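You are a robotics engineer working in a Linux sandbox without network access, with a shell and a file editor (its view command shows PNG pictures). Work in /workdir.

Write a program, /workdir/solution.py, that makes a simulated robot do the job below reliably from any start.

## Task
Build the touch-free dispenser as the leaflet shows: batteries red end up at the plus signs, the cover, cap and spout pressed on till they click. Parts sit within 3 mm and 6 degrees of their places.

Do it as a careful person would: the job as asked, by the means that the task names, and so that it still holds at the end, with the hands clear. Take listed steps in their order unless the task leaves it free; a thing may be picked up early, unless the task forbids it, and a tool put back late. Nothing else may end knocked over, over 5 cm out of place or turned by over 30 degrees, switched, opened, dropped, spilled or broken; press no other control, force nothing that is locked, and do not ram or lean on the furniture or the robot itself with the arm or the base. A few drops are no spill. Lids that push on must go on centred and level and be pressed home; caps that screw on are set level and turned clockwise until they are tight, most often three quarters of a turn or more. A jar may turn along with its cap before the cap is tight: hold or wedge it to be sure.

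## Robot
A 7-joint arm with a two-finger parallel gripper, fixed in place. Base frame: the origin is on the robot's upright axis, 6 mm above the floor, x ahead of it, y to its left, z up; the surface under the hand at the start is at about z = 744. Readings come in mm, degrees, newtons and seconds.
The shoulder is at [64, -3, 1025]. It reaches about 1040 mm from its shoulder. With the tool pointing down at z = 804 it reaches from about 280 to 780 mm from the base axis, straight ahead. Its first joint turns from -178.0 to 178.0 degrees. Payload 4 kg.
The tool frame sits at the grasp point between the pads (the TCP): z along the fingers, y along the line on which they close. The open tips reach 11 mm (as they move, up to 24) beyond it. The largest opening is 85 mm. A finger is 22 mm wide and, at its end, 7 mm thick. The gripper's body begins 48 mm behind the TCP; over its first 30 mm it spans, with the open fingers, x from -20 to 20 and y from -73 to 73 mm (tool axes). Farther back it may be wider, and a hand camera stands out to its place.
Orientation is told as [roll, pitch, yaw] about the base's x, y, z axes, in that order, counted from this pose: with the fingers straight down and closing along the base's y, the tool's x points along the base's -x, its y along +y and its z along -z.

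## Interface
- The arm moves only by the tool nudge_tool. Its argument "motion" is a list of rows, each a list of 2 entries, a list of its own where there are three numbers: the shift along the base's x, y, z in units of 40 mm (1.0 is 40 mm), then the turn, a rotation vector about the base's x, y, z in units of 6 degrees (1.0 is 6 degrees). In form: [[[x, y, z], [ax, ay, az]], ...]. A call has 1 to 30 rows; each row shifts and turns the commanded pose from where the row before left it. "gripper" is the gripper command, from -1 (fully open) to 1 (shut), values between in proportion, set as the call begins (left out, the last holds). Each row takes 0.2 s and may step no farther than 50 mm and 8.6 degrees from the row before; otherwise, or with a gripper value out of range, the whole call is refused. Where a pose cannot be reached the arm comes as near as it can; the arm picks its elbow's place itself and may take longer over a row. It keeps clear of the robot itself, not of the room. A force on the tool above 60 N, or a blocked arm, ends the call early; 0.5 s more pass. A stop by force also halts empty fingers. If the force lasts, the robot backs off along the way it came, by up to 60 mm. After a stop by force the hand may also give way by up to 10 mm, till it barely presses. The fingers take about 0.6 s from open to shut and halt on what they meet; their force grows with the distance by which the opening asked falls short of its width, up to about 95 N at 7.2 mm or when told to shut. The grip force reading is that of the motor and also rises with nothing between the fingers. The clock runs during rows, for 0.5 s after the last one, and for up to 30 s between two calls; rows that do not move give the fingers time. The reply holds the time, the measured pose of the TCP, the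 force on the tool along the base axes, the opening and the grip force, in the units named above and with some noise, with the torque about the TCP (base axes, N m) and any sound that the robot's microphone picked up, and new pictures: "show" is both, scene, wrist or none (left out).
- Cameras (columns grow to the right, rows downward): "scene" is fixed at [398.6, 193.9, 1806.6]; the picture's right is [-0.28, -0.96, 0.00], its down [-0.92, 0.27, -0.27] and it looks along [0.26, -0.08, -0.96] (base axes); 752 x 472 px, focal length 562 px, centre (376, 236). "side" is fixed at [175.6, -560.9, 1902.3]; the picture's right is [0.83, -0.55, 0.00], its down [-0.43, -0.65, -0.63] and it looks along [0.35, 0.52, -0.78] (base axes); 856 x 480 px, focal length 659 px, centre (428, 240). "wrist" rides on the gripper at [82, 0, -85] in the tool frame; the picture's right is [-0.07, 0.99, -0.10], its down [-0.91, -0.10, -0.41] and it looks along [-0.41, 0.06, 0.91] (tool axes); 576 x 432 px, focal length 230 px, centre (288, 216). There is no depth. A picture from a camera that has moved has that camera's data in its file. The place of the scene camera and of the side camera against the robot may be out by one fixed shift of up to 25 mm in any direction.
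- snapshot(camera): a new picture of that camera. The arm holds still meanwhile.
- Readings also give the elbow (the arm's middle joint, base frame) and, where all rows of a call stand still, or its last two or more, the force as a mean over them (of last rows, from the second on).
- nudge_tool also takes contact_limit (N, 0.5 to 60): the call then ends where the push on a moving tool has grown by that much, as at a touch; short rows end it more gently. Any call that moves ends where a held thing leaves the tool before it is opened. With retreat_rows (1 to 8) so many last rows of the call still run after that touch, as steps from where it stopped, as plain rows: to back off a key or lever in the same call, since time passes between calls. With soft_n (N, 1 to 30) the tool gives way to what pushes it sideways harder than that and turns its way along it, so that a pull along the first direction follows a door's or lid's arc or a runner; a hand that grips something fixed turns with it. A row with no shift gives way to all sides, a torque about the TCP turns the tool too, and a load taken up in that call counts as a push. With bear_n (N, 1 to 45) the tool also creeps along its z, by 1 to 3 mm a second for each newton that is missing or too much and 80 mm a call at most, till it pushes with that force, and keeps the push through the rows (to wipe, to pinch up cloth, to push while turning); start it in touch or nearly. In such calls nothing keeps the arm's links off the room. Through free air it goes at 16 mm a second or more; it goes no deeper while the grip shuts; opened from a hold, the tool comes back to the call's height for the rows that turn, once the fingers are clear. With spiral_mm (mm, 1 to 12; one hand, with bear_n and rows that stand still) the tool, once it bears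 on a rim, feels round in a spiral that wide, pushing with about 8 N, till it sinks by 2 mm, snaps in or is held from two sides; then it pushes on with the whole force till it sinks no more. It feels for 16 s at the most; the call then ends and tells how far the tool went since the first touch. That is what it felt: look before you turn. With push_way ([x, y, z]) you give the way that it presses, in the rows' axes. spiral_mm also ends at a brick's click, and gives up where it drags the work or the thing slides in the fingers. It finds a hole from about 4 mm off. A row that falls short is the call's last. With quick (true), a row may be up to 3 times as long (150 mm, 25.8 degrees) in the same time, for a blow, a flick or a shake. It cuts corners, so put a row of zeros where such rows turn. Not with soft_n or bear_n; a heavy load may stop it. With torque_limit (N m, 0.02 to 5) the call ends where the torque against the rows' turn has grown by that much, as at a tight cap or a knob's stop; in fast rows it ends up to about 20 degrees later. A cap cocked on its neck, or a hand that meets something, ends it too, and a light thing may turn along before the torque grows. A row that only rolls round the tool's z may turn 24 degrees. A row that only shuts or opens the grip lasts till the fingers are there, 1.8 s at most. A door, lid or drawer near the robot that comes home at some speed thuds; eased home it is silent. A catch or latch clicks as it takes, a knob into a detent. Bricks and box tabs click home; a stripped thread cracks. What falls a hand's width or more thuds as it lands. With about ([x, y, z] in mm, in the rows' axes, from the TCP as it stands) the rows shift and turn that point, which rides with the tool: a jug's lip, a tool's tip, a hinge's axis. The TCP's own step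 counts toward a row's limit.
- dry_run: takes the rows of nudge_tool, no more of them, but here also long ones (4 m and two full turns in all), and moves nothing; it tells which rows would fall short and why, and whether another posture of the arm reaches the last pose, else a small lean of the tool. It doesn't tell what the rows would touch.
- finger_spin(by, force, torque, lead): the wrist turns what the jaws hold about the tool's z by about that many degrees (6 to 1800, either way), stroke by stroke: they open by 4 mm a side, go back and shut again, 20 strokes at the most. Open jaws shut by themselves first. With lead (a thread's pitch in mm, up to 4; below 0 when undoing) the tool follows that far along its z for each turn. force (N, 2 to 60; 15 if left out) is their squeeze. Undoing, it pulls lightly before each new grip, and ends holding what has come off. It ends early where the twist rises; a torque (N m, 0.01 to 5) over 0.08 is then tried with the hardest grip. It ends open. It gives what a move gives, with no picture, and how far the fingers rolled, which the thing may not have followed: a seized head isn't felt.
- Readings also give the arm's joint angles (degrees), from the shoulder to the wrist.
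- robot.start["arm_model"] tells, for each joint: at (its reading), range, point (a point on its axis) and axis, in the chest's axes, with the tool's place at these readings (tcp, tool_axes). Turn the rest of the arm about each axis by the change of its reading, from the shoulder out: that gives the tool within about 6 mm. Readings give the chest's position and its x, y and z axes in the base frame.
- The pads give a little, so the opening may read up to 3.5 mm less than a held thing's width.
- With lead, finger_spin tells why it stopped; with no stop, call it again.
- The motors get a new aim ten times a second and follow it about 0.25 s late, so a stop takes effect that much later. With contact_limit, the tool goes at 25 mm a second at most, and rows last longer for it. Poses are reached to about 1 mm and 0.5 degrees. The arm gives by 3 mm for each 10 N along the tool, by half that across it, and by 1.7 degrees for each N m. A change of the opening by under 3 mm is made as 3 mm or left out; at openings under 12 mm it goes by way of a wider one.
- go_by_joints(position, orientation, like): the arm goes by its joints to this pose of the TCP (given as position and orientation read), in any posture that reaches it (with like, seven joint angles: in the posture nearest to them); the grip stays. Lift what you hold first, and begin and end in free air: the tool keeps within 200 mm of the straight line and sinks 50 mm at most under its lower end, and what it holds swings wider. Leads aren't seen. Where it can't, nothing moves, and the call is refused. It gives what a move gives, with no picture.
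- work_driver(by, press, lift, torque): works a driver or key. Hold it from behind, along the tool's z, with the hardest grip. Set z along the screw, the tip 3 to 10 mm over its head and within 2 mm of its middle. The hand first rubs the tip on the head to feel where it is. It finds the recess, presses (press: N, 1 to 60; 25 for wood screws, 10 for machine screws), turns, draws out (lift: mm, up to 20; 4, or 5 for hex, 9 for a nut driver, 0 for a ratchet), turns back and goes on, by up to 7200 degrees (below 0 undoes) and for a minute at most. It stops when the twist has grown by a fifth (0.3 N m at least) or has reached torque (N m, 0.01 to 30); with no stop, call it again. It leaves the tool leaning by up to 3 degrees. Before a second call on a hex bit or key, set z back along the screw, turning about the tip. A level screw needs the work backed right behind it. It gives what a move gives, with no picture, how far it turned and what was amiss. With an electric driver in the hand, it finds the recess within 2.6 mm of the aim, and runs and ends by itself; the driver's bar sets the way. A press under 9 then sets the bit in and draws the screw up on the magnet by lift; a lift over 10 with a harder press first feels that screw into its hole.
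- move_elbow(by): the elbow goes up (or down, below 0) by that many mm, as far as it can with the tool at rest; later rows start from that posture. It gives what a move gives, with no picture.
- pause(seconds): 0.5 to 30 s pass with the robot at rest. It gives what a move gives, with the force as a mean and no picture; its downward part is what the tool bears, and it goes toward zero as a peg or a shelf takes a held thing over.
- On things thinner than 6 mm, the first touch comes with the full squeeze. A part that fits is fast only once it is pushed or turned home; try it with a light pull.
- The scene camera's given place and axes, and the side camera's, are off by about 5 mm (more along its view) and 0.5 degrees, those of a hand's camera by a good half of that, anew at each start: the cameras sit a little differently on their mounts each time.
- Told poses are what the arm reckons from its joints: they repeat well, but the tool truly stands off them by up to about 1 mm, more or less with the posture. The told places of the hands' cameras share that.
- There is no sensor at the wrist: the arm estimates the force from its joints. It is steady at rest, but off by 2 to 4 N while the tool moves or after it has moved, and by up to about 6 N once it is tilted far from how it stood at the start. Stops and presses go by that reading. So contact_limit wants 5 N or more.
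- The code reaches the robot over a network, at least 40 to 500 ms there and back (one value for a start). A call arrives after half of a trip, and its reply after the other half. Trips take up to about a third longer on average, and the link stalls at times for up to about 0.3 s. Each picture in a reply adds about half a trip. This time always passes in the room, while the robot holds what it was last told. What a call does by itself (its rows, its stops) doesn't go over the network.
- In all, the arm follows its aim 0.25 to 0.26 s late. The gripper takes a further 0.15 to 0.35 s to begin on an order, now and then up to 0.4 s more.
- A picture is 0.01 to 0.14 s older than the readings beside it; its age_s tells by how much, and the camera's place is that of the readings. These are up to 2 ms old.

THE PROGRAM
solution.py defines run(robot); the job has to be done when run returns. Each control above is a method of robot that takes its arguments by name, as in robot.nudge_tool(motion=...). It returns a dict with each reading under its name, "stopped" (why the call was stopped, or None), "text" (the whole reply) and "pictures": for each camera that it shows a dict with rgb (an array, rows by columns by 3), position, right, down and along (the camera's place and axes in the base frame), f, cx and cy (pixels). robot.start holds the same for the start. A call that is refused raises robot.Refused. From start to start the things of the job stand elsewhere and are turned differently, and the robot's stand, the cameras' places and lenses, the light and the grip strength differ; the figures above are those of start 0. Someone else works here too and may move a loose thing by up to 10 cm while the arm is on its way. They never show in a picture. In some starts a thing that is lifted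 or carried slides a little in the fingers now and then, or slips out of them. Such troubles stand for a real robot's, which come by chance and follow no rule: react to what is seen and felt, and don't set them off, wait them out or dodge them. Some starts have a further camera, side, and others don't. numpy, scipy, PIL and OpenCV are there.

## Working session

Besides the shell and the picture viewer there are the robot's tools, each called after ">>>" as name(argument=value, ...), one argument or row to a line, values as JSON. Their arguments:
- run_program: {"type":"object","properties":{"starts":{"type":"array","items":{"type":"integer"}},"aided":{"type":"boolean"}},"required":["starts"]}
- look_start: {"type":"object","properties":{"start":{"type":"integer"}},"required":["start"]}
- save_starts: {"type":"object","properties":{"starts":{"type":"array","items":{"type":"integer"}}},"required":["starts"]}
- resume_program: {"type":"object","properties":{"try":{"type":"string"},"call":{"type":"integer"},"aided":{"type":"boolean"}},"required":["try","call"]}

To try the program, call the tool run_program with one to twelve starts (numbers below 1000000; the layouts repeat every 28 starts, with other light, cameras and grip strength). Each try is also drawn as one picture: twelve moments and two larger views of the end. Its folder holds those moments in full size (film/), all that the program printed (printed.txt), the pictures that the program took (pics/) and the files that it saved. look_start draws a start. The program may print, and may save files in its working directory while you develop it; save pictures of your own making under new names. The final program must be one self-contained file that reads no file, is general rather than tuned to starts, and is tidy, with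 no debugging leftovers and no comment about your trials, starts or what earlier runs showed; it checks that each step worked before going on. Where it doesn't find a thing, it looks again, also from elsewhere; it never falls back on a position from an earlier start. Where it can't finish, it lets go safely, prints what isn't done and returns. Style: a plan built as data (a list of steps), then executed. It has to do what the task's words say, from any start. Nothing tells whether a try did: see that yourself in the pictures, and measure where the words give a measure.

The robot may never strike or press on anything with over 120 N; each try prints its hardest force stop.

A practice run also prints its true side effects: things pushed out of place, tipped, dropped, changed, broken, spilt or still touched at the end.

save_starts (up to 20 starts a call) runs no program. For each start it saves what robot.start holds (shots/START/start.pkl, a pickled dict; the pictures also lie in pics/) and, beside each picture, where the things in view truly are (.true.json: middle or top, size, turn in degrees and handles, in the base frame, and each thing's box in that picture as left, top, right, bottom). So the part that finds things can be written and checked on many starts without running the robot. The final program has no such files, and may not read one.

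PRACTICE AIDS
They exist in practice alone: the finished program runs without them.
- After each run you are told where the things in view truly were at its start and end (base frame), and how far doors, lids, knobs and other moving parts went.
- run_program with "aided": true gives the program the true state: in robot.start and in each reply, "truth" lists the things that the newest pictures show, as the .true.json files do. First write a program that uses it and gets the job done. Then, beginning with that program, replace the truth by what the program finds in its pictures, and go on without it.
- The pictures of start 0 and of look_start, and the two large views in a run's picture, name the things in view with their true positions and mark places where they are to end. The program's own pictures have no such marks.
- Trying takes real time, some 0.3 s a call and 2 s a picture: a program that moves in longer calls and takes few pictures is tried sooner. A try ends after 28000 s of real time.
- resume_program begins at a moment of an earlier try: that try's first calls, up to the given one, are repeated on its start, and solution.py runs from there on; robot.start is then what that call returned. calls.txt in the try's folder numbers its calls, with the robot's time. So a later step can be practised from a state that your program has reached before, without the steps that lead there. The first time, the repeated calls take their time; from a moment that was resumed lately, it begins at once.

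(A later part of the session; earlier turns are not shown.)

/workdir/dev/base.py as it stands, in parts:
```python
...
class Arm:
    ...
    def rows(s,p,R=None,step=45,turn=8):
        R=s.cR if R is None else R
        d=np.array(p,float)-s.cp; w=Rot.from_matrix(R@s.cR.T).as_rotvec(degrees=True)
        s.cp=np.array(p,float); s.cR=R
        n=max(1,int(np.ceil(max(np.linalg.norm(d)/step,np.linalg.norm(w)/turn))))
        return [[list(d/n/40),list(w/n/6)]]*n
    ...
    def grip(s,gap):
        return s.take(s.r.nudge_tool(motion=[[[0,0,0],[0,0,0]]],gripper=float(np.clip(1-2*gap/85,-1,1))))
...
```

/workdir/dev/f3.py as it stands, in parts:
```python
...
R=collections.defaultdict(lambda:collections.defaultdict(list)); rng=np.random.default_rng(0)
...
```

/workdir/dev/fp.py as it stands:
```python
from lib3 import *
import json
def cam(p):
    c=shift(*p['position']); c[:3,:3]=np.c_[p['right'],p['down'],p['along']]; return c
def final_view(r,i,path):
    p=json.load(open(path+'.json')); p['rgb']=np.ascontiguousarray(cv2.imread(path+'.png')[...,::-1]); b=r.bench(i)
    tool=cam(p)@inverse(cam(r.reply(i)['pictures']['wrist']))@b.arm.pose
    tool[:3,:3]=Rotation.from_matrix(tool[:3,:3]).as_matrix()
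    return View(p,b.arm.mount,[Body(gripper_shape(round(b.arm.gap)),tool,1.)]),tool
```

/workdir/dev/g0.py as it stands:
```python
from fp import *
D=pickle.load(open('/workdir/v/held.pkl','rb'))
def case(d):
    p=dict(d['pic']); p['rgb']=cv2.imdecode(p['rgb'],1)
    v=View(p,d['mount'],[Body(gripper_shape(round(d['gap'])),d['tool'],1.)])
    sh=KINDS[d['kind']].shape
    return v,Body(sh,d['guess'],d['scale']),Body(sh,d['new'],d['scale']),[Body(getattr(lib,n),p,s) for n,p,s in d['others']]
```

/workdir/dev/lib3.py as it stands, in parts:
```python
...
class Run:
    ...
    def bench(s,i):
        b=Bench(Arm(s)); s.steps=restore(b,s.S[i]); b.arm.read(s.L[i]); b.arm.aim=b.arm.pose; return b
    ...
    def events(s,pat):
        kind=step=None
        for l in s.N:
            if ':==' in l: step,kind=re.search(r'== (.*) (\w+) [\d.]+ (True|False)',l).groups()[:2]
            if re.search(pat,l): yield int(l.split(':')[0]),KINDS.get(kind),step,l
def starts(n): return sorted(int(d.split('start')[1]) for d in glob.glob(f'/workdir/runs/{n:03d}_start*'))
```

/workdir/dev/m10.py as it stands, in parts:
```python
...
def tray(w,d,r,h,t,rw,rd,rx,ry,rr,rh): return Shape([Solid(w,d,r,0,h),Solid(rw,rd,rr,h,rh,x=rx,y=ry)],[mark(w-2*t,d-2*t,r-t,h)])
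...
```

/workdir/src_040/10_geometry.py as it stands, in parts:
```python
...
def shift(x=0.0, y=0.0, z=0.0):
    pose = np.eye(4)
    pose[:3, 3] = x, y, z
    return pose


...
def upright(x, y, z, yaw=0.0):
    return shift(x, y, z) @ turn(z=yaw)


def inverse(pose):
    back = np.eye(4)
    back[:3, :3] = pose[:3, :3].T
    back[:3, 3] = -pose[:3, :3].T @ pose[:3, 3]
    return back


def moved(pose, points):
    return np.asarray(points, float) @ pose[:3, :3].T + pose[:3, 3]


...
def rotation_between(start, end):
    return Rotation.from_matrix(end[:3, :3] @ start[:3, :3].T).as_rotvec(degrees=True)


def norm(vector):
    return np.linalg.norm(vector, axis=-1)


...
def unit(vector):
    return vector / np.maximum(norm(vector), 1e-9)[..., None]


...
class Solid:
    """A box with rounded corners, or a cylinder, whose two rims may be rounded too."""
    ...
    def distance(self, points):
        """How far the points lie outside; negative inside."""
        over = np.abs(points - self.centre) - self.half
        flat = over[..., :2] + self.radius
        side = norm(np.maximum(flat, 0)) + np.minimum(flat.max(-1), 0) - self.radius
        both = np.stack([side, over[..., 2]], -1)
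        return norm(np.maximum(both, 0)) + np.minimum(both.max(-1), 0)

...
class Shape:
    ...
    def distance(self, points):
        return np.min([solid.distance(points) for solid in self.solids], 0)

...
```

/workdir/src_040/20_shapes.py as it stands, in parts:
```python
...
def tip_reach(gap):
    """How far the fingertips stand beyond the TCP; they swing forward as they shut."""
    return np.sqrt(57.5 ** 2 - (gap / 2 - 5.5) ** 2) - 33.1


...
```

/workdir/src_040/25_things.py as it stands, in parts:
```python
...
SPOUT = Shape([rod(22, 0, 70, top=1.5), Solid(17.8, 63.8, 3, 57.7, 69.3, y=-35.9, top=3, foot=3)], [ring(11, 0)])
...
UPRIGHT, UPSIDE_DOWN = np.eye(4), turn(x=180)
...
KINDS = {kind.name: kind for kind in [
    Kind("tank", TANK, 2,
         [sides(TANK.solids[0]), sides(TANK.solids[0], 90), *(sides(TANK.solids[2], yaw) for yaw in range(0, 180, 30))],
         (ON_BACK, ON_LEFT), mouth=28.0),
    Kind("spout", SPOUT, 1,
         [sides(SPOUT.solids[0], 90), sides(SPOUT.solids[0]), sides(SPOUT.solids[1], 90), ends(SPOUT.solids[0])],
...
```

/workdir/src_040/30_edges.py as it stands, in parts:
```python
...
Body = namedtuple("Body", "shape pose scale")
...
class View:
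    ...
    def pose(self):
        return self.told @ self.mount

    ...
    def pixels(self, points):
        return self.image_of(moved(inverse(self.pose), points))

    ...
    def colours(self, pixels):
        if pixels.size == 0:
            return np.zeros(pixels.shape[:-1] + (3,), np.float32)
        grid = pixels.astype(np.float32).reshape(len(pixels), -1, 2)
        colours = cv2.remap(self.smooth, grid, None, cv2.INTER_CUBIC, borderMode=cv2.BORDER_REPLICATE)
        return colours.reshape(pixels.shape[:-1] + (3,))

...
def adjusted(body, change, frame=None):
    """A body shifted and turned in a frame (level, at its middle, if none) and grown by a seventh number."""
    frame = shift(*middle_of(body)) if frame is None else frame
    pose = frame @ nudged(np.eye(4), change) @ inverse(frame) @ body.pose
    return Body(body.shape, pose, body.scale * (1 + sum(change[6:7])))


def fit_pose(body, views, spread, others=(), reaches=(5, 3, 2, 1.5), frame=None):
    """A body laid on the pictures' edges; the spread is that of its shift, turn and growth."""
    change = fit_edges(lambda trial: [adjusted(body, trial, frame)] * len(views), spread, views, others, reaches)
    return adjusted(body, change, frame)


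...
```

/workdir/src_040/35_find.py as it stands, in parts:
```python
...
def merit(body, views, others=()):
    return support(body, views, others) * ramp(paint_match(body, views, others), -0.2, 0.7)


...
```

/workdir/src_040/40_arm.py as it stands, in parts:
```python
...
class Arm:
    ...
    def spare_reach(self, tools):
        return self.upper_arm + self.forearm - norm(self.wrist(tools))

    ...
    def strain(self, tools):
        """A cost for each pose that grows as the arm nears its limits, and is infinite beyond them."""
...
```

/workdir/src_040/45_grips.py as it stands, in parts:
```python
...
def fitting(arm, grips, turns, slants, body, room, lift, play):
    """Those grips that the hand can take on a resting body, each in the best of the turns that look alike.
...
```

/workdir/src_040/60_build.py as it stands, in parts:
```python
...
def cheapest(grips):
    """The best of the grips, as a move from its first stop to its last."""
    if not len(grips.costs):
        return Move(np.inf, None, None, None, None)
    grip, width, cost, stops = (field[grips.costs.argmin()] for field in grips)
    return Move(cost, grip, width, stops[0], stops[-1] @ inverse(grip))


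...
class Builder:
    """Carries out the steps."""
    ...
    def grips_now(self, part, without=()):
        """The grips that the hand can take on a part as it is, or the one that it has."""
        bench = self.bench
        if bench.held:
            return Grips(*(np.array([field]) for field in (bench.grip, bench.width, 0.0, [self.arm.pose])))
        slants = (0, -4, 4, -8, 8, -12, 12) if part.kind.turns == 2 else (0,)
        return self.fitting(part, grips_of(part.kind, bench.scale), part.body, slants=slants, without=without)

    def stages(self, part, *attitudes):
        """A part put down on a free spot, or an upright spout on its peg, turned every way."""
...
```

View /workdir/v/kv.png

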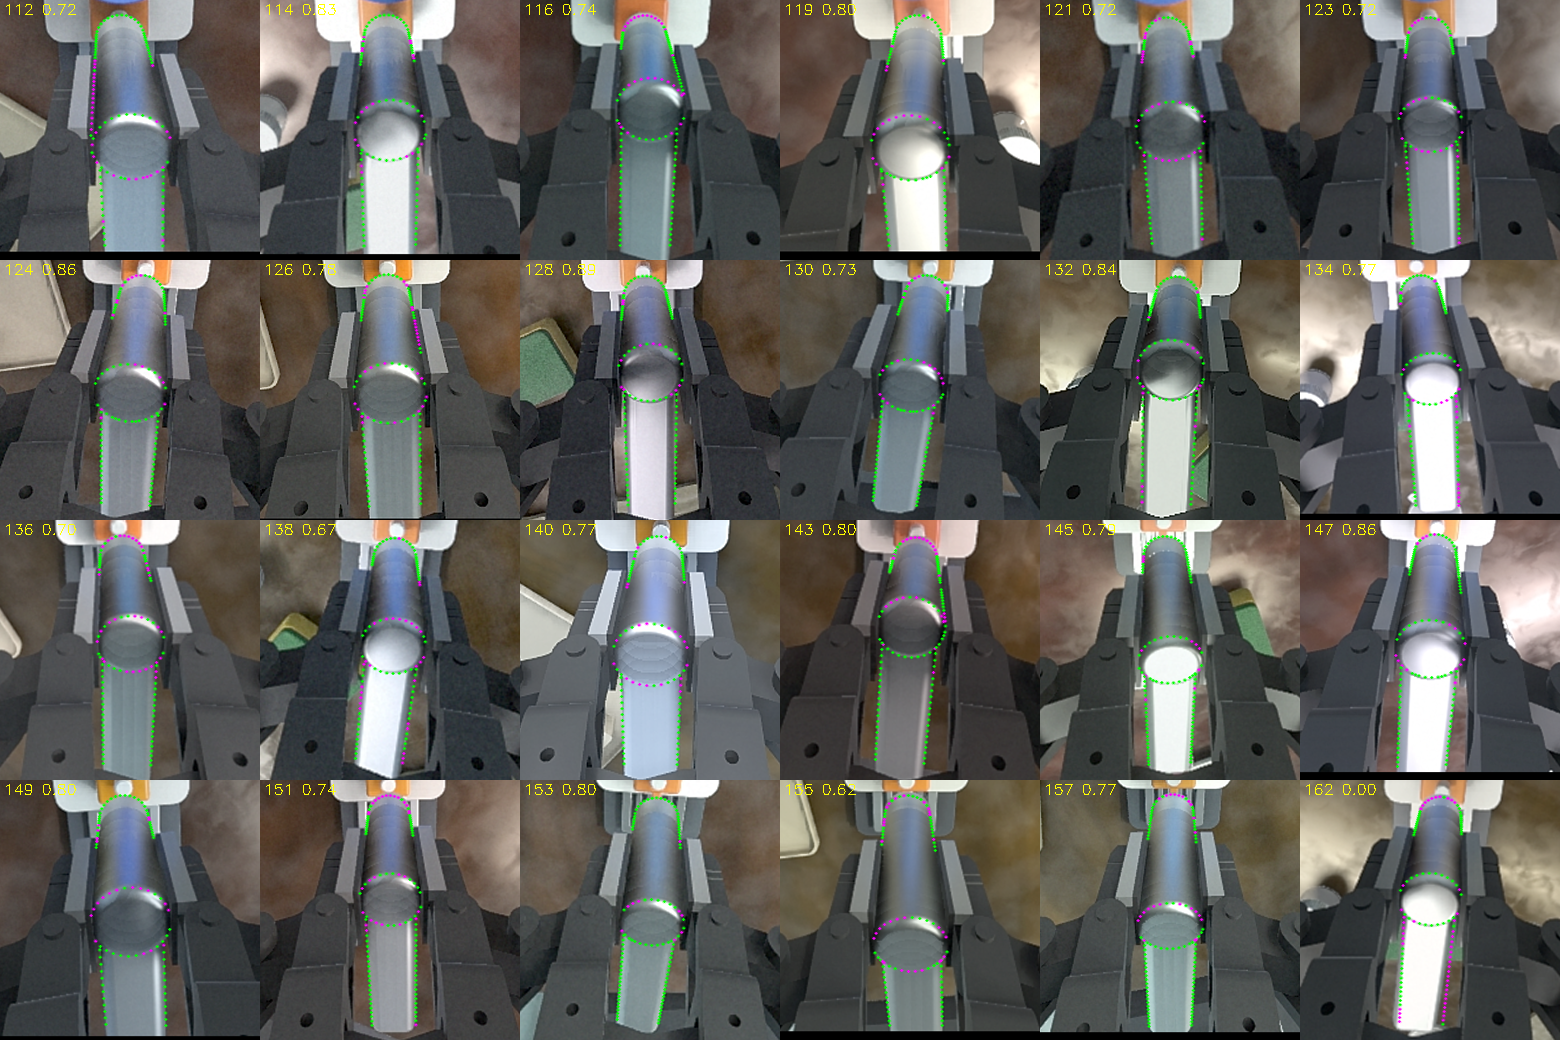

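```bash
cd /workdir && export OMP_NUM_THREADS=1 PYTHONPATH=$PYTHONPATH:dev && cat > dev/g4.py <<'E'
from g0 import *
xs=np.arange(-12,12.01,.25); rows=[]
for d in D:
    if d['kind']!='spout': continue
    v,g,new,O=case(d)
    P=np.array([[(x,y,69.2) for x in xs] for y in range(-40,-18,2)])
    c=v.colours(v.pixels(moved(new.pose,P*new.scale))).mean(0)
    e=norm(c[2:]-c[:-2]); x=xs[1:-1]
    pk=[(x[k],round(float(e[k]))) for k in range(1,len(e)-1) if e[k]>e[k-1] and e[k]>=e[k+1] and e[k]>4 and abs(x[k])<10]
    if (d['n'],d['s']) not in rows or d['n']==41: print(d['s'],int(c[48].mean()),' '.join(f'{a:.2f}:{b}' for a,b in pk))
    rows.append((d['n'],d['s']))
E
python3 dev/g4.py
```

```text
112 134 -8.75:54 -5.75:10 6.25:9 8.75:66
113 104 -8.25:64 -5.25:7 5.75:26 7.50:42 8.75:57 9.75:5
114 233 -8.75:36 -7.50:83 6.00:92
115 79 -8.75:45 -7.50:6 -5.25:6 5.75:38 7.50:45 8.75:57
116 101 -8.75:48 -6.00:4 -5.25:8 5.50:50 7.25:61 8.50:42
117 250 -9.75:11 -8.25:19 -5.75:109 6.50:67 8.75:85
119 242 -8.25:64 -5.50:85 -3.25:5 -0.75:5 0.25:4 7.00:87 8.75:93
120 62 -8.75:73 -5.75:29 -2.50:6 -0.50:4 2.75:5 6.25:19 8.50:34
121 97 -8.50:33 -5.25:11 5.75:51 7.25:62
122 88 -8.75:97 -6.50:14 6.25:9 8.50:81
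123 117 -8.50:37 -5.25:13 5.50:70 7.00:80 8.50:37
118 236 -7.25:61 4.25:6 5.50:10 7.00:100 8.50:38 9.50:6
124 103 -8.50:135 -6.00:40 -2.50:8 1.25:7 6.00:25 8.75:89
125 69 -8.75:69 -7.50:14 6.25:14 9.00:57
126 94 -8.50:119 -7.50:5 -6.00:27 -4.00:4 -2.75:5 0.50:5 2.75:5 6.00:31 8.75:65
127 79 -9.75:6 -8.50:76 -7.25:9 -6.00:24 -1.75:4 6.25:17 8.75:79
128 211 -9.00:37 -7.25:98 -5.25:10 -0.50:4 0.75:5 2.75:5 5.25:107 7.75:24 8.50:44
129 95 -8.75:68 -6.50:18 6.25:17 8.50:62
130 100 -8.50:82 -7.00:11 6.00:25 8.50:56
131 79 -8.75:51 -7.25:38 -5.75:46 5.25:11 7.25:32 8.25:84 9.25:14
132 203 -9.75:5 -8.75:95 -7.00:106 5.25:5 6.00:7 7.25:122 8.75:24
133 107 -8.50:41 -6.50:5 -5.25:7 5.75:65 7.50:72 8.75:44
134 254 -8.75:41 -7.00:98 7.00:99
135 128 -9.00:32 -6.50:7 -5.25:23 5.25:77 7.25:94
136 101 -9.00:75 -6.00:23 -2.00:9 1.75:7 6.25:10 8.25:49
137 110 -8.50:75 -6.00:13 6.00:17 8.50:77
138 246 -7.25:87 5.50:103 7.25:24 9.00:6
139 67 -8.25:70 -5.75:64 7.00:22 8.50:51
140 187 -9.75:4 -8.25:66 -6.00:12 6.00:10 8.75:87
141 107 -9.00:60 -5.50:8 5.75:24 8.00:73
143 79 -8.75:48 -6.50:8 5.75:37 7.25:41 8.50:43
144 133 -8.50:75 -5.25:13 5.75:78 7.25:91 8.75:57
145 242 -8.50:32 -6.00:93 6.25:42 8.25:92
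146 253 -8.75:28 -7.00:107 5.75:8 7.25:125 8.50:14
147 254 -8.75:73 -7.50:14 -5.50:104 7.00:68 8.50:111
148 87 -8.50:83 -6.25:25 5.50:6 6.00:6 8.50:44
149 106 -8.75:57 -7.00:6 -5.25:12 5.75:67 7.25:75 8.50:57
150 80 -8.75:101 -6.00:16 6.25:8 7.50:6 8.50:76
151 125 -8.50:55 -5.25:10 5.50:67 7.00:72 8.50:55
152 126 -8.75:83 -6.00:23 6.00:27 8.50:74
153 110 -9.00:81 -7.25:15 -6.25:17 6.00:14 8.25:62
154 91 -8.50:59 -6.00:28 -2.00:6 2.00:4 6.00:21 8.75:45
155 91 -9.50:5 -8.50:97 -6.25:17 6.00:25 8.50:80 9.75:5
156 254 -9.75:7 -8.50:43 -7.25:92 5.75:110 8.00:9 9.00:25
157 123 -8.50:144 -7.50:10 -6.00:35 -2.50:7 1.50:6 6.00:26 8.75:117
158 79 -8.75:55 -7.00:10 5.75:25 7.25:28 8.50:60
162 252 -8.25:89 5.75:92
162 254 -8.50:93 5.75:92
162 254 -8.50:91 5.75:93
162 251 -8.50:91 5.75:87
162 234 -8.50:83 5.75:81
```

```bash
cd /workdir && export OMP_NUM_THREADS=1 PYTHONPATH=$PYTHONPATH:dev && cat > dev/g5.py <<'E'
from g0 import *
def pads_of(guess,tool,gap):
    skin = moved(inverse(tool) @ guess.pose, np.vstack([solid.skin for solid in guess.shape.solids]) * guess.scale)
    contact = skin[np.argsort(Solid(22, gap, 0, -15, tip_reach(gap)).distance(skin).clip(0) - abs(skin[:, 1]))[:12]]
    down = unit(np.cross(tool[:3, 1], np.cross((0, 0, -1), tool[:3, 1])))
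    pads = shift(*moved(tool, contact.mean(0) * (1, 0, 1)))
    pads[:3, :3] = np.c_[np.cross(tool[:3, 1], down), tool[:3, 1], down]
    return pads
C=[('base',(0,)*6)]+[('slide',(0,0,s,0,0,0)) for s in np.arange(-7.5,22,3)]+[('aside',(a,0,0,0,0,0)) for a in (-3,3)]+[('roll',(0,0,0,0,0,r)) for r in (-4,4,-9,9)]
C+=[('combo',(0,0,s,0,0,r)) for r in (-3,3,-8,8) for s in (-3,3)]+[('combo2',(a,0,s,0,0,0)) for a in (-2,2) for s in (-2,2)]
G=[('gross',(a,0,s,0,w,0)) for w in (0,-7,7,-16,16) for a in np.arange(-15.75,16,4.5) for s in np.arange(-3,30,4.5)]
sp=(0.2, 0.3, 0.5, 0.3, 0.3, 0.5)
def table(d,v,g,new,O,C):
    pads=pads_of(g,d['tool'],d['gap']); out=[]
    for name,ch in C:
        b=fit_pose(g,[v],sp,O,(2.5,1.5),pads) if name=='base' else fit_pose(adjusted(g,ch,pads),[v],np.where(ch,2.5,sp),O,(4,2.5,1.5),pads)
        ends=np.array([(0,0,0),(0,0,b.shape.height)])
        out.append((name,ch,merit(b,[v],O),norm(moved(b.pose,ends)-moved(new.pose,ends)).max(),(inverse(pads)@b.pose@inverse(g.pose)@pads)[:3,3],rotation_between(g.pose,b.pose)))
    return out
if __name__=='__main__':
    mode=sys.argv[1]; rng=np.random.default_rng(1); R=[]; t=time.time()
    if mode=='plain': cs=sorted(D,key=lambda d:d['found'])[:75]
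    else: cs=[d for k in KINDS for d in rng.choice([d for d in D if d['kind']==k and d['found']>.6],9)]; rng.shuffle(cs)
    for d in cs:
        v,g,new,O=case(d); ch=None
        if mode!='plain':
            ch=np.array([rng.uniform(-12,12),0,rng.uniform(0,20),0,rng.normal()*5,0]); g=adjusted(new,-ch,pads_of(new,d['tool'],d['gap']))
        R.append(dict(key=(d['n'],d['s'],d['i'],d['kind'],d['found']),ch=ch,T=table(d,v,g,new,O,C+G)))
        pickle.dump(R,open(f'v/tab_{mode}.pkl','wb'))
    print(mode,len(R),time.time()-t)
E
(timeout 560 python3 dev/g5.py plain & timeout 560 python3 dev/g5.py pert; wait); python3 -c "
import pickle
for m in ('plain','pert'): print(len(pickle.load(open(f'v/tab_{m}.pkl','rb'))))"
```

```text
69
68
```

```bash
cd /workdir && export OMP_NUM_THREADS=1 PYTHONPATH=$PYTHONPATH:dev && cat > dev/g6.py <<'E'
import pickle,numpy as np
np.set_printoptions(precision=1,suppress=True)
P,Q=(pickle.load(open(f'v/tab_{m}.pkl','rb')) for m in ('plain','pert'))
n=np.linalg.norm
print('plain: near best raw | far slight | gross far')
for r in P:
    T=r['T']; near=max((t for t in T if n(t[4])<6.5 and t[0]!='gross'),key=lambda t:t[2]); old=max((t for t in T if n(t[4])<6.5 and t[0] not in('gross','combo','combo2')),key=lambda t:t[2]); fs=max((t for t in T if n(t[4])>=6.5 and t[0]!='gross'),key=lambda t:t[2]); g=max((t for t in T if n(t[4])>=6.5 and t[0]=='gross'),key=lambda t:t[2]-abs(t[1][4])/150)
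    if max(fs[2],g[2])>old[2]-.03: print(r['key'],f'base {T[0][2]:.2f} old {old[2]:.2f} near {near[2]:.2f}',near[0],near[4],f'| {fs[2]:.2f}',fs[4],f'| {g[2]:.2f}',g[4],g[1][4])
print('pert')
for r in sorted(Q,key=lambda r:r['key'][3]):
    T=r['T']; s=max((t for t in T if t[0]!='gross'),key=lambda t:t[2]); g=max((t for t in T if t[0]=='gross'),key=lambda t:t[2]-abs(t[1][4])/150)
    print(r['key'][3],r['ch'][[0,2,4]],f'base {T[0][2]:.2f} slight {s[2]:.2f} e{s[3]:.1f} | gross {g[2]:.2f} e{g[3]:.1f}')
E
python3 dev/g6.py
```

```text
plain: near best raw | far slight | gross far
(41, 162, 349, 'spout', 0) base 0.37 old 0.56 near 0.62 combo2 [ 2.6  0.3 -1.4] | 0.58 [-0.  -0.5 18.9] | 0.71 [-12.3  -0.7  21.1] 0
(41, 162, 351, 'spout', 0) base 0.37 old 0.60 near 0.65 combo [ 0.  -0.1  2.6] | 0.68 [ 0.  -0.5 19.8] | 0.75 [-5.6 -0.9 23. ] 0
(41, 162, 354, 'spout', 0) base 0.42 old 0.62 near 0.72 combo [ 0.  -0.1  2.5] | 0.59 [ 0.  -0.5 18.8] | 0.72 [-15.5  -0.9  18.5] 0
(41, 162, 360, 'spout', 0) base 0.29 old 0.56 near 0.66 combo [ 0.  -0.1  2.6] | 0.58 [ 0.  -0.5 18.9] | 0.73 [-5.7 -1.  22.9] 0
(41, 162, 362, 'spout', 0) base 0.29 old 0.55 near 0.67 combo [ 0.  -0.1  2.5] | 0.59 [ 0.  -0.5 18.8] | 0.70 [-5.4 -0.8 22.6] 0
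(31, 118, 198, 'tank', 0.24) base 0.24 old 0.28 near 0.28 slide [-0.1  0.1  4.4] | 0.27 [ 0.   0.1 15.9] | 0.77 [11.6  0.3 22.8] 0
(40, 148, 268, 'grille', 0.26) base 0.00 old 0.00 near 0.00 base [0. 0. 0.] | 0.00 [ 0.  -0.  -7.5] | 0.43 [-15.6   0.   -2.9] 0
(40, 148, 366, 'spout', 0.47) base 0.47 old 0.55 near 0.65 combo [-0.1 -0.1 -2.6] | 0.57 [ 3.2  0.2 -6.1] | 0.60 [11.6  0.4 24.2] 7
(32, 125, 317, 'spout', 0.51) base 0.50 old 0.63 near 0.68 combo2 [2.1 0.1 3. ] | 0.49 [ 0.  -0.2 13.2] | 0.66 [17.8  0.1 25.7] 0
(32, 129, 95, 'battery', 0.53) base 0.48 old 0.65 near 0.68 combo [0.  0.1 2.5] | 0.55 [-0.   0.1  7.9] | 0.69 [-7.7  0.1 12.9] 7
(40, 157, 130, 'cover', 0.54) base 0.54 old 0.60 near 0.66 combo2 [-1.4 -0.1  1.1] | 0.46 [ 0.  -0.5 17.5] | 0.61 [16.1 -0.4 17.1] 0
(35, 135, 378, 'spout', 0.55) base 0.48 old 0.66 near 0.71 combo2 [ 1.  -0.6  3.4] | 0.58 [-0.1 -0.5  6.7] | 0.69 [-13.9  -0.   31.5] -7
(35, 138, 116, 'battery', 0.55) base 0.55 old 0.56 near 0.59 combo2 [-3.5  0.1  3.9] | 0.41 [ 0.  -0.3  8.7] | 0.83 [-4.3  0.1  5. ] 7
(40, 158, 125, 'cover', 0.55) base 0.55 old 0.60 near 0.64 combo2 [ 1.7  0.1 -0.7] | 0.60 [ 0.   0.  -6.9] | 0.75 [-17.4   0.5  10.6] 0
(31, 117, 139, 'cover', 0.57) base 0.57 old 0.59 near 0.68 combo2 [-1.9 -0.   2. ] | 0.46 [-0.   0.1 21.5] | 0.76 [-10.6   0.1  10.5] 0
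(40, 154, 104, 'battery', 0.57) base 0.57 old 0.69 near 0.69 aside [-0.9  0.2  0.1] | 0.19 [ 0.   0.1 -7.2] | 0.86 [-5.4 -0.1  7.6] 7
(40, 158, 123, 'cover', 0.57) base 0.55 old 0.70 near 0.70 slide [-0.  -0.3  5.4] | 0.65 [ 0.   0.4 12.2] | 0.75 [-9.7  0.3 11.3] 0
(32, 118, 119, 'cover', 0.58) base 0.58 old 0.63 near 0.67 combo2 [ 2.4 -0.2 -1.8] | 0.35 [ 0.  -0.1 13. ] | 0.68 [ 8.  -0.1 -0.2] -7
(31, 121, 109, 'cover', 0.59) base 0.51 old 0.53 near 0.62 combo2 [-3.5 -0.3  3. ] | 0.72 [ 0.  -0.1 13.9] | 0.86 [-12.9  -0.1  15. ] -7
(40, 152, 76, 'battery', 0.59) base 0.59 old 0.62 near 0.64 combo [-0.   0.   0.7] | 0.31 [ 0.   0.1 13.5] | 0.71 [-7.5  0.7 11.5] 0
(31, 116, 193, 'grille', 0.6) base 0.60 old 0.67 near 0.67 roll [-0.1  0.2 -0.7] | 0.62 [-0.  -0.3 13.5] | 0.81 [-11.    0.1  18.8] 0
(32, 129, 124, 'battery', 0.6) base 0.60 old 0.67 near 0.70 combo2 [-1.4 -0.3  2.5] | 0.23 [-0.  -0.2 -7. ] | 0.75 [-4.9 -0.1  6.9] 7
(32, 133, 164, 'pump', 0.6) base 0.60 old 0.68 near 0.68 aside [0.8 0.1 0.3] | 0.46 [ 0.  -0.   7.4] | 0.67 [-7.3  0.1  7.1] 0
(32, 134, 64, 'battery', 0.6) base 0.60 old 0.72 near 0.84 combo [-0.1 -0.   0.5] | 0.21 [-0.1  0.  11.4] | 0.95 [-7.9  0.2  9.6] 7
(35, 137, 146, 'pump', 0.6) base 0.57 old 0.71 near 0.77 combo2 [ 1.2 -0.1  1.5] | 0.50 [ 0.  -0.  15.2] | 0.78 [-4.9  0.2  7.8] 7
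(35, 139, 129, 'cover', 0.6) base 0.57 old 0.71 near 0.72 combo2 [-0.  -0.1 -1.5] | 0.49 [ 0.  -0.2 13.3] | 0.70 [-10.    0.1   7.5] 0
(40, 154, 106, 'battery', 0.61) base 0.61 old 0.66 near 0.77 combo2 [-2.7  0.   3.9] | 0.27 [-0.   0.3 20.4] | 0.90 [-5.  -0.1  7.9] 7
(32, 134, 317, 'spout', 0.62) base 0.62 old 0.62 near 0.62 base [ 0.1 -0.   0.3] | 0.63 [-6.9 -0.1  3.7] | 0.74 [-15.9   0.8  16. ] 0
(35, 135, 99, 'battery', 0.62) base 0.57 old 0.74 near 0.80 combo2 [-2.1  0.3  1.4] | 0.29 [ 0.   0.1 -6.7] | 0.93 [-5.5  0.2  5.8] 7
(35, 137, 98, 'battery', 0.62) base 0.60 old 0.73 near 0.74 combo [ 0.  -0.2 -1. ] | 0.54 [ 0.  -0.2  9.4] | 0.91 [-7.8 -0.2  9.9] 7
(40, 155, 359, 'spout', 0.62) base 0.58 old 0.70 near 0.73 combo [0.  0.  1.2] | 0.56 [ 0.   0.1 16.8] | 0.71 [-7.   0.   6.2] 7
(35, 143, 60, 'battery', 0.63) base 0.63 old 0.63 near 0.66 combo2 [ 1.2 -0.2 -1.6] | 0.37 [-0.  -0.3 -8. ] | 0.66 [-4.2  0.   5.9] 7
(40, 148, 184, 'pump', 0.63) base 0.54 old 0.75 near 0.76 combo [ 0.  -0.4  3.8] | 0.50 [ 0.  -0.2 10.5] | 0.77 [-5.8 -0.2  9.7] 7
(40, 154, 159, 'pump', 0.63) base 0.62 old 0.75 near 0.77 combo2 [-0.3  0.3  3.1] | 0.54 [-0.   0.2  8.1] | 0.73 [-5.7  0.1  7.6] 7
(32, 125, 319, 'spout', 0.64) base 0.64 old 0.64 near 0.69 combo2 [ 2.  -0.1 -1.5] | 0.52 [0.  0.1 6.9] | 0.76 [17.2  0.  28.7] 7
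(32, 133, 166, 'pump', 0.64) base 0.64 old 0.72 near 0.72 slide [-0.1  0.2  1. ] | 0.46 [ 0.1  0.2 15.2] | 0.73 [-7.5  0.2  9. ] 7
(35, 145, 140, 'cover', 0.64) base 0.64 old 0.66 near 0.70 combo2 [-0.8 -0.2  0.7] | 0.44 [-0.  -0.  22.1] | 0.71 [-8.7 -0.   9.3] 0
(32, 128, 52, 'battery', 0.65) base 0.61 old 0.73 near 0.78 combo2 [ 2.2  0.1 -3.9] | 0.46 [0.  0.1 9.1] | 0.90 [-5.2  0.4  5.8] 7
(32, 129, 151, 'cover', 0.65) base 0.65 old 0.69 near 0.69 slide [ 0.  -0.  -0.9] | 0.50 [ 0.   0.1 16.4] | 0.71 [-19.4   0.1  13.8] 0
(32, 131, 106, 'battery', 0.65) base 0.65 old 0.67 near 0.70 combo [-0.1  0.4  0.2] | 0.44 [-0.   0.4 11.6] | 0.80 [-5.1 -0.1  6.3] 7
(35, 135, 380, 'spout', 0.65) base 0.65 old 0.73 near 0.73 aside [-2.4  0.1  0.2] | 0.53 [-0.  -0.5 18.9] | 0.71 [-9.2 -0.4 12.9] -7
(35, 139, 131, 'cover', 0.65) base 0.65 old 0.65 near 0.65 base [0.  0.  0.2] | 0.56 [ 0.  -0.1 10.3] | 0.70 [-3.9 -0.   5.5] 7
(35, 146, 245, 'cover', 0.65) base 0.64 old 0.77 near 0.78 combo [ 0.1 -0.1  1.8] | 0.56 [ 0.  -0.2 18.1] | 0.79 [-3.4 -0.2  6.2] -7
(40, 154, 287, 'spout', 0.65) base 0.65 old 0.74 near 0.76 combo [-0.   0.2  1.2] | 0.59 [-0.1 -0.1  7.2] | 0.72 [-5.9 -0.1  4.3] 0
(40, 155, 56, 'battery', 0.65) base 0.65 old 0.75 near 0.83 combo2 [ 1.9 -0.1 -4. ] | 0.27 [ 0.  -0.  -8.5] | 0.92 [-4.8  0.2  5. ] 7
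(32, 129, 153, 'cover', 0.66) base 0.66 old 0.73 near 0.74 combo2 [-1.1 -0.1  2.2] | 0.54 [ 0.  -0.1 15.5] | 0.75 [-15.3  -0.   18.8] -7
pert
battery [3.7 8.6 4.3] base 0.31 slight 0.68 e8.3 | gross 0.86 e6.9
battery [-8.9  7.5 -3.6] base 0.32 slight 0.47 e10.2 | gross 0.67 e4.5
battery [-4.5 11.5  2.7] base 0.24 slight 0.59 e7.4 | gross 0.93 e5.6
battery [ 0.1  0.3 -8.4] base 0.72 slight 0.74 e7.6 | gross 0.94 e1.1
battery [-11.4   8.9   4.8] base 0.28 slight 0.65 e15.1 | gross 0.87 e0.8
battery [ 4.1 16.9  2.1] base 0.13 slight 0.51 e7.6 | gross 0.73 e2.4
battery [-8.2  7.7  1.2] base 0.16 slight 0.85 e4.1 | gross 0.99 e7.0
cap [ 6.6 15.8 -0.9] base 0.14 slight 0.51 e8.1 | gross 0.99 e0.2
cap [ 0.6  3.  -5.8] base 0.41 slight 0.72 e1.6 | gross 0.93 e0.8
cap [-9.  14.7 -4.5] base 0.39 slight 0.42 e15.3 | gross 0.93 e0.7
cap [ 1.  15.5  2.5] base 0.26 slight 0.72 e1.6 | gross 0.99 e0.5
cap [-8.5 14.3 -1.6] base 0.51 slight 0.56 e20.0 | gross 0.99 e0.5
cap [-8.8  0.9 -2.6] base 0.23 slight 0.36 e12.4 | gross 0.92 e0.8
cap [-11.5  16.5   3.1] base 0.51 slight 0.60 e21.6 | gross 0.99 e0.5
cap [-3.9  2.6 -0.3] base 0.35 slight 0.84 e0.1 | gross 0.89 e0.4
cap [10.  13.4 -4.5] base 0.27 slight 0.45 e12.4 | gross 0.98 e0.5
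cover [ 1.   3.9 -7.6] base 0.51 slight 0.70 e8.6 | gross 0.90 e0.8
cover [ 4.6 10.4 -3.1] base 0.38 slight 0.54 e7.2 | gross 0.61 e4.4
cover [-11.6   6.1  14.4] base 0.38 slight 0.60 e15.5 | gross 0.90 e4.5
cover [-0.6  2.6 -8.1] base 0.66 slight 0.77 e3.3 | gross 0.98 e0.2
cover [-7.4 10.7 -5.7] base 0.39 slight 0.53 e8.4 | gross 0.84 e0.2
cover [-5.7  5.8 -8. ] base 0.53 slight 0.64 e8.6 | gross 0.84 e1.7
cover [-11.2   8.6   1.6] base 0.37 slight 0.69 e14.9 | gross 0.70 e1.5
cover [-11.2  16.1  -2.2] base 0.44 slight 0.58 e11.8 | gross 0.89 e1.7
grille [  8.2  14.5 -12.3] base 0.31 slight 0.69 e9.0 | gross 0.89 e0.8
grille [-1.2  7.4 -5. ] base 0.71 slight 0.75 e3.0 | gross 0.98 e0.8
grille [-7.1  5.7 -4.2] base 0.41 slight 0.76 e1.2 | gross 0.96 e0.6
grille [11.7 15.2 -3. ] base 0.15 slight 0.62 e11.8 | gross 0.99 e0.4
grille [ 2.4  5.8 -3.4] base 0.44 slight 0.84 e2.5 | gross 0.92 e0.1
grille [-9.8 12.   0.5] base 0.47 slight 0.73 e9.8 | gross 0.98 e0.8
grille [ 5.8 13.  -7.7] base 0.24 slight 0.61 e6.3 | gross 0.79 e0.4
grille [-0.9 17.7  2.2] base 0.34 slight 0.82 e0.9 | gross 0.98 e0.6
grille [-9.8 19.3  0.2] base 0.38 slight 0.64 e9.7 | gross 0.78 e0.2
pump [-10.5  16.5  -3.2] base 0.29 slight 0.44 e18.6 | gross 0.86 e0.7
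pump [ -5.7   8.4 -11.3] base 0.28 slight 0.54 e16.1 | gross 0.93 e3.4
pump [-5.8 15.3  4.3] base 0.35 slight 0.53 e9.8 | gross 0.85 e3.2
pump [-6.9  2.7 -0.3] base 0.39 slight 0.73 e2.5 | gross 0.89 e2.0
pump [-2.6  4.6 -5.9] base 0.57 slight 0.68 e7.5 | gross 0.91 e2.0
pump [11.3  5.7 -5.9] base 0.12 slight 0.60 e20.6 | gross 0.90 e0.9
pump [-6.   1.5  9.3] base 0.48 slight 0.53 e10.3 | gross 0.85 e0.6
pump [ 4.2 11.4 -2.2] base 0.20 slight 0.68 e5.8 | gross 0.78 e4.7
pump [10.8  3.1  0.3] base 0.31 slight 0.50 e13.8 | gross 0.86 e0.8
spout [ 2.3 18.4 -4.8] base 0.42 slight 0.71 e4.4 | gross 0.91 e1.1
spout [-2.5 18.8  3.3] base 0.25 slight 0.73 e4.0 | gross 0.84 e3.6
spout [3.4 7.6 0.5] base 0.30 slight 0.68 e4.9 | gross 0.77 e1.3
spout [-1.4  4.2  2.5] base 0.44 slight 0.69 e2.4 | gross 0.72 e7.1
spout [ 8.4 12.1 -3.9] base 0.43 slight 0.66 e9.8 | gross 0.85 e4.9
spout [1.5 7.8 2.7] base 0.29 slight 0.66 e2.9 | gross 0.79 e10.2
spout [ 2.5 17.2 10.1] base 0.45 slight 0.70 e12.1 | gross 0.91 e2.3
spout [-3.9 17.5 -2.7] base 0.49 slight 0.56 e16.0 | gross 0.83 e2.9
spout [-9.2  2.3 -3.6] base 0.44 slight 0.58 e10.1 | gross 0.95 e1.7
strainer [-3.   6.3  2.3] base 0.67 slight 0.78 e4.1 | gross 0.89 e1.0
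strainer [ 3.2  7.6 -7.1] base 0.49 slight 0.65 e8.2 | gross 0.94 e1.1
strainer [ 3.2 16.2  6.1] base 0.37 slight 0.72 e8.1 | gross 0.88 e1.2
strainer [4.  9.1 3.3] base 0.52 slight 0.79 e7.6 | gross 0.92 e0.3
strainer [-2.4  5.9 -5.3] base 0.50 slight 0.68 e9.7 | gross 0.89 e1.5
strainer [ 2.7  0.7 -2.8] base 0.51 slight 0.72 e2.6 | gross 0.85 e2.2
strainer [11.  19.1  2. ] base 0.37 slight 0.49 e20.2 | gross 0.89 e2.0
strainer [-10.   18.5 -12.3] base 0.37 slight 0.56 e18.1 | gross 0.88 e1.0
strainer [-9.8 12.6 -8.9] base 0.56 slight 0.68 e22.3 | gross 0.94 e0.9
tank [-7.7  7.9 -0.5] base 0.28 slight 0.44 e9.1 | gross 0.83 e0.6
tank [-6.2  5.1 -3.4] base 0.22 slight 0.51 e8.7 | gross 0.72 e3.5
tank [ 0.   1.5 -5.5] base 0.44 slight 0.61 e5.7 | gross 0.58 e19.1
tank [ 6.8  5.9 -1.1] base 0.40 slight 0.46 e12.6 | gross 0.77 e0.2
tank [-2.6 19.5 -0. ] base 0.47 slight 0.57 e3.0 | gross 0.86 e0.2
tank [3.1 7.3 0.8] base 0.27 slight 0.55 e4.7 | gross 0.79 e0.2
tank [-11.5   2.4   3.9] base 0.42 slight 0.49 e19.4 | gross 0.85 e2.2
tank [-10.    4.3  -2.3] base 0.25 slight 0.30 e9.9 | gross 0.78 e4.0
```

```bash
cd /workdir && export OMP_NUM_THREADS=1 PYTHONPATH=$PYTHONPATH:dev && cat > dev/g7.py <<'E'
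from fp import *
for n,s in [(42,162)]+[(40,s) for s in starts(40)]+[(35,s) for s in starts(35)]:
    r=Run(n,s); ev=[i for i,k,st,l in r.events(' held| SLID') if k and k.name=='spout']
    if not ev: continue
    b=r.bench(ev[-1]); B=Builder(b)
    if not b.held: continue
    st=B.stages(b.held,UPRIGHT); g=B.grips_now(b.held)
    print(s,len(ev),norm(st[0].pose[:2,3]).round(),np.array([cheapest(B.fitting(b.held,g,x)).cost for x in st]).round(1))
E
python3 dev/g7.py; sed -n 1,110p src/40_arm.py
```

```text
162 3 799.0 [inf inf inf inf inf inf inf inf 1.8 1.  1.2 2.3]
147 2 785.0 [1.6 inf inf inf inf inf inf inf 1.9 0.7 0.4 0.6]
148 5 828.0 [inf inf inf inf inf inf 2.9 2.7 inf inf inf inf]
149 2 770.0 [0.8 inf inf inf inf inf inf 2.  0.5 0.2 0.2 0.2]
150 2 771.0 [1.5 1.5 1.7 2.2 2.4 1.9 1.8 1.8 1.8 1.7 1.7 1.6]
151 3 778.0 [1.5 inf inf inf inf inf inf 2.2 0.8 0.3 0.2 0.5]
152 2 773.0 [1.  inf inf inf inf inf inf 2.1 0.6 0.2 0.2 0.2]
153 2 700.0 [0.  0.  0.3 0.8 0.7 0.2 0.  0.  0.  0.  0.  0. ]
154 2 807.0 [inf inf inf inf inf inf inf inf 1.8 0.5 0.4 0.9]
155 3 762.0 [0.9 1.  1.1 1.5 1.8 1.1 0.8 0.8 0.8 0.8 0.8 0.9]
156 2 816.0 [inf inf inf inf inf inf inf inf inf 0.9 0.5 1.1]
157 2 747.0 [0.  0.1 0.4 inf 0.6 0.1 0.  0.  0.  0.  0.  0. ]
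158 2 813.0 [inf inf inf inf inf inf inf inf inf inf inf inf]
135 6 840.0 [inf 3.5 1.3 1.5 1.3 inf inf inf inf inf inf inf]
136 2 790.0 [inf inf inf inf inf inf inf 1.6 0.6 0.3 0.5 1.5]
137 2 735.0 [2.1 2.4 1.8 1.5 1.4 1.4 1.3 1.3 1.3 1.4 1.4 1.6]
138 2 772.0 [0.7 2.4 inf inf inf inf inf 1.4 0.3 0.2 0.2 0.2]
139 2 822.0 [inf inf inf inf inf inf inf inf inf inf inf inf]
140 2 778.0 [1.9 inf inf inf inf inf inf 0.8 0.2 0.2 0.2 0.6]
141 2 774.0 [1.9 1.8 2.  inf 1.9 1.5 1.4 1.5 1.6 1.7 1.8 1.9]
143 3 802.0 [inf inf inf inf inf inf 1.7 1.  2.  inf inf inf]
144 2 846.0 [inf inf inf inf inf inf inf inf inf 2.3 inf inf]
145 2 760.0 [0.5 0.5 0.7 1.3 1.4 0.8 0.6 0.5 0.5 0.4 0.4 0.4]
146 2 802.0 [inf inf inf inf inf inf inf inf inf 1.4 1.2 2.1]


# ------------------------------------------------------------------- the arm

def hand_pose(point, yaw):
    """The hand at a point with its fingers straight down."""
    return upright(*point, yaw) @ DOWN


def lean_of(tool):
    """The rotation vector that tips an upright hand into this pose's direction."""
    axis = np.cross((0, 0, -1), tool[:3, 2])
    return unit(axis) * angle_between((0, 0, -1), tool[:3, 2])


class Arm:
    """Moves the hand, keeping track of the commanded pose, the latest readings, and the clicks that no pop undid."""

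    STILL, TOUCH = [[0, 0, 0], [0, 0, 0]], 7.0

    def __init__(self, robot):
        self.robot, self.mount, self.clicks = robot, np.eye(4), 0
        model = robot.start["arm_model"]
        joints = np.array(model["point"])
        self.shoulder = np.array(robot.start["chest position"]) + np.r_[joints[0, :2], joints[1, 2]]
        self.hand_length = norm(joints[5] - model["tcp"])
        self.upper_arm, self.forearm = norm(joints[3] - joints[1]), norm(joints[5] - joints[3])
        self.read(robot.start)
        self.aim, self.opening = self.pose, FULLY_OPEN
        self.camera = moved(inverse(self.pose), robot.start["pictures"]["wrist"]["position"])
        scene = View(robot.start["pictures"]["scene"])
        self.facing = self.outward(scene.on_level(scene.centre, ROUGH_FLOOR))

    def read(self, reply):
        self.reply, self.gap, self.squeeze = reply, reply["finger_gap"], reply["gripper_force"]
        self.force = np.array(reply.get("mean force", reply["wrist_force"]))
        self.pose = shift(*reply["position"])
        self.pose[:3, :3] = Rotation.from_euler("xyz", reply["orientation"], degrees=True).as_matrix() @ DOWN[:3, :3]
        heard = str(reply.get("heard"))
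        self.clicks += ("snap" in heard or "click" in heard) - ("pop" in heard)

    def outward(self, point):
        return unit((point - self.shoulder) * (1, 1, 0))

    def easy_yaw(self, point):
        """The hand's yaw with the wrist in the middle of its range."""
        return heading(self.outward(point)) + 180

    def twist(self, tools):
        """How far the hand is turned from its easy yaw. Like the next three, it also takes a stack of poses."""
        side, along = tools[..., :3, 0], tools[..., :3, 2]
        levelled = side + side[..., 2:] / (1.0001 - along[..., 2:]) * (along + (0, 0, -1))
        return wrap(heading(levelled) - heading(self.outward(tools[..., :3, 3])))

    def wrist(self, tools):
        return tools[..., :3, 3] - self.hand_length * tools[..., :3, 2] - self.shoulder

    def spare_reach(self, tools):
        return self.upper_arm + self.forearm - norm(self.wrist(tools))

    def wrist_angles(self, tools):
        """The forearm's roll, the wrist's bend and the hand's roll, with the elbow up."""
        wrist, along = self.wrist(tools), tools[..., :3, 2]
        span, out = norm(wrist), unit(wrist * (1, 1, 0))
        slope = np.arcsin(wrist[..., 2] / span) - np.arccos(
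            np.clip((self.forearm ** 2 + span ** 2 - self.upper_arm ** 2) / (2 * self.forearm * span), -1, 1))
        forearm = out * np.cos(slope)[..., None] + np.sin(slope)[..., None] * (0, 0, 1)
        hinge, twist = unit(np.cross(along, forearm)), self.twist(tools)
        roll = np.degrees(np.arctan2(-dot(hinge, tools[..., :3, 0]), dot(hinge, tools[..., :3, 1])))
        return angle_between(hinge, np.cross(out, (0, 0, 1))), angle_between(forearm, along), twist + wrap(roll - twist)

    def strain(self, tools):
        """A cost for each pose that grows as the arm nears its limits, and is infinite beyond them."""
        swivel, bend, roll = self.wrist_angles(tools)
        spare, winding = self.spare_reach(tools), np.maximum(np.abs(roll), np.abs(self.twist(tools)))
        lean = angle_between(tools[..., :3, 2], (0, 0, -1))
        cost = (lean / 25) ** 2 + lean / 60 + 3 * ramp(spare, 40, 0) ** 2 + ramp(winding, 100, 175) ** 2
        cost = cost + ramp(bend, 45, 20) + ramp(bend, 100, 112)
        return np.where((spare > 5) & (bend > 20) & (bend < 112) & (swivel < 100) & (winding < 172) & (lean < 73),
                        cost, np.inf)

    def within_reach(self, tool, pivot=None, spare=15.0):
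        """The pose, leant about the pivot just enough for the arm to reach it."""
        pivot = tool[:3, 3] if pivot is None else pivot
        lean = about(pivot, turn(*np.cross(self.outward(pivot), (0, 0, 0.25))))
        for _ in range(240):
            if self.spare_reach(tool) >= spare and self.wrist_angles(tool)[1] < 113:
                break
            tool = lean @ tool
        return tool

    def unwind(self, height):
        """Takes up the plain posture, elbow up and wrist untwisted, over the middle of the bench."""
        point = np.r_[(self.shoulder + 500 * self.facing)[:2], height]
        yaw, posture = float(wrap(self.easy_yaw(point))), [float(heading(self.facing)), 25, 0, 70, 0, 85, 0]
        self.read(self.robot.go_by_joints(position=point.tolist(), orientation=[0, 0, yaw], like=posture))
        self.aim = self.pose

    def follow(self, poses, still=0, **options):
        """Goes through the poses, one a row; tells whether it got to the last."""
        rows = [[((end - start)[:3, 3] / 40).tolist(), (rotation_between(start, end) / 6).tolist()]
                for start, end in zip([self.aim] + poses, poses)] + [self.STILL] * still
        show = options.pop("show", "none")
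        for first in range(0, len(rows), 30):
            self.read(self.robot.nudge_tool(motion=rows[first:first + 30], **options,
                                            show=show if first + 30 >= len(rows) else "none"))
            if self.reply["stopped"] or "out of reach" in self.reply["text"] or "bear_n" in options:
                self.aim = self.pose
                return False
        self.aim = poses[-1] if poses else self.aim
```

```bash
cd /workdir && export OMP_NUM_THREADS=1 PYTHONPATH=$PYTHONPATH:dev && cat > dev/g7.py <<'E'
from fp import *
for n,s in [(40,158),(35,139),(35,144),(42,162)]:
    r=Run(n,s); ev=[i for i,k,st,l in r.events(' held| SLID') if k and k.name=='spout']
    for i in (ev[0],ev[-1]):
        b=r.bench(i); B=Builder(b)
        peg=moved(b.tray.pose,b.peg); st=[Body(SPOUT,upright(*peg,y),b.scale) for y in range(0,360,5)]; g=B.grips_now(b.held)
        c=np.array([cheapest(B.fitting(b.held,g,x)).cost for x in st]); tools=np.array([x.pose@b.grip for x in st])
        print(s,np.flatnonzero(np.isfinite(c))*5,b.arm.spare_reach(tools).max(),np.flatnonzero(np.isfinite(b.arm.strain(tools)))*5,b.grip[:3,3],b.grip[:3,2])
E
python3 dev/g7.py
```

```text
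158 [] 8.332347674967195 [265 270 275 280 285 290 295 300 305 310] [-0.   -2.24 56.83] [ 0.    0.1  -0.99]
158 [] 8.219620035161256 [265 270 275 280 285 290 295 300 305 310] [ 0.23 -2.27 56.92] [-0.    0.1  -0.99]
139 [] 0.8188384720468775 [] [-0.   -1.47 60.2 ] [ 0.    0.1  -0.99]
139 [] 1.0362352960585213 [] [-0.01 -1.43 60.31] [ 0.    0.11 -0.99]
144 [250 255 260 265 270 275 280] 11.952618058424605 [240 245 250 255 260 265 270 275 280 285] [-0.   -4.24 58.05] [ 0.    0.21 -0.98]
144 [250 255 260 265 270 275 280] 12.010431221389808 [245 250 255 260 265 270 275 280 285 290] [-0.27 -4.38 58.54] [ 0.01  0.21 -0.98]
162 [230 235 240 245 250 255 260 265 270 275 280 285 290 295 300 305 310 315 320 325 330] 22.758148588113613 [225 230 235 240 245 250 255 260 265 270 275 280 285 290 295 300 305 310 315 320 325 330 335 340] [-0.   -2.43 54.68] [ 0.    0.1  -0.99]
162 [230 235 240 245 250 255 260 265 270 275 280 285 290 295 300 305 310 315 320 325 330] 23.14595356342818 [225 230 235 240 245 250 255 260 265 270 275 280 285 290 295 300 305 310 315 320 325 330 335 340] [ 0.18 -2.7  55.94] [-0.    0.11 -0.99]
```

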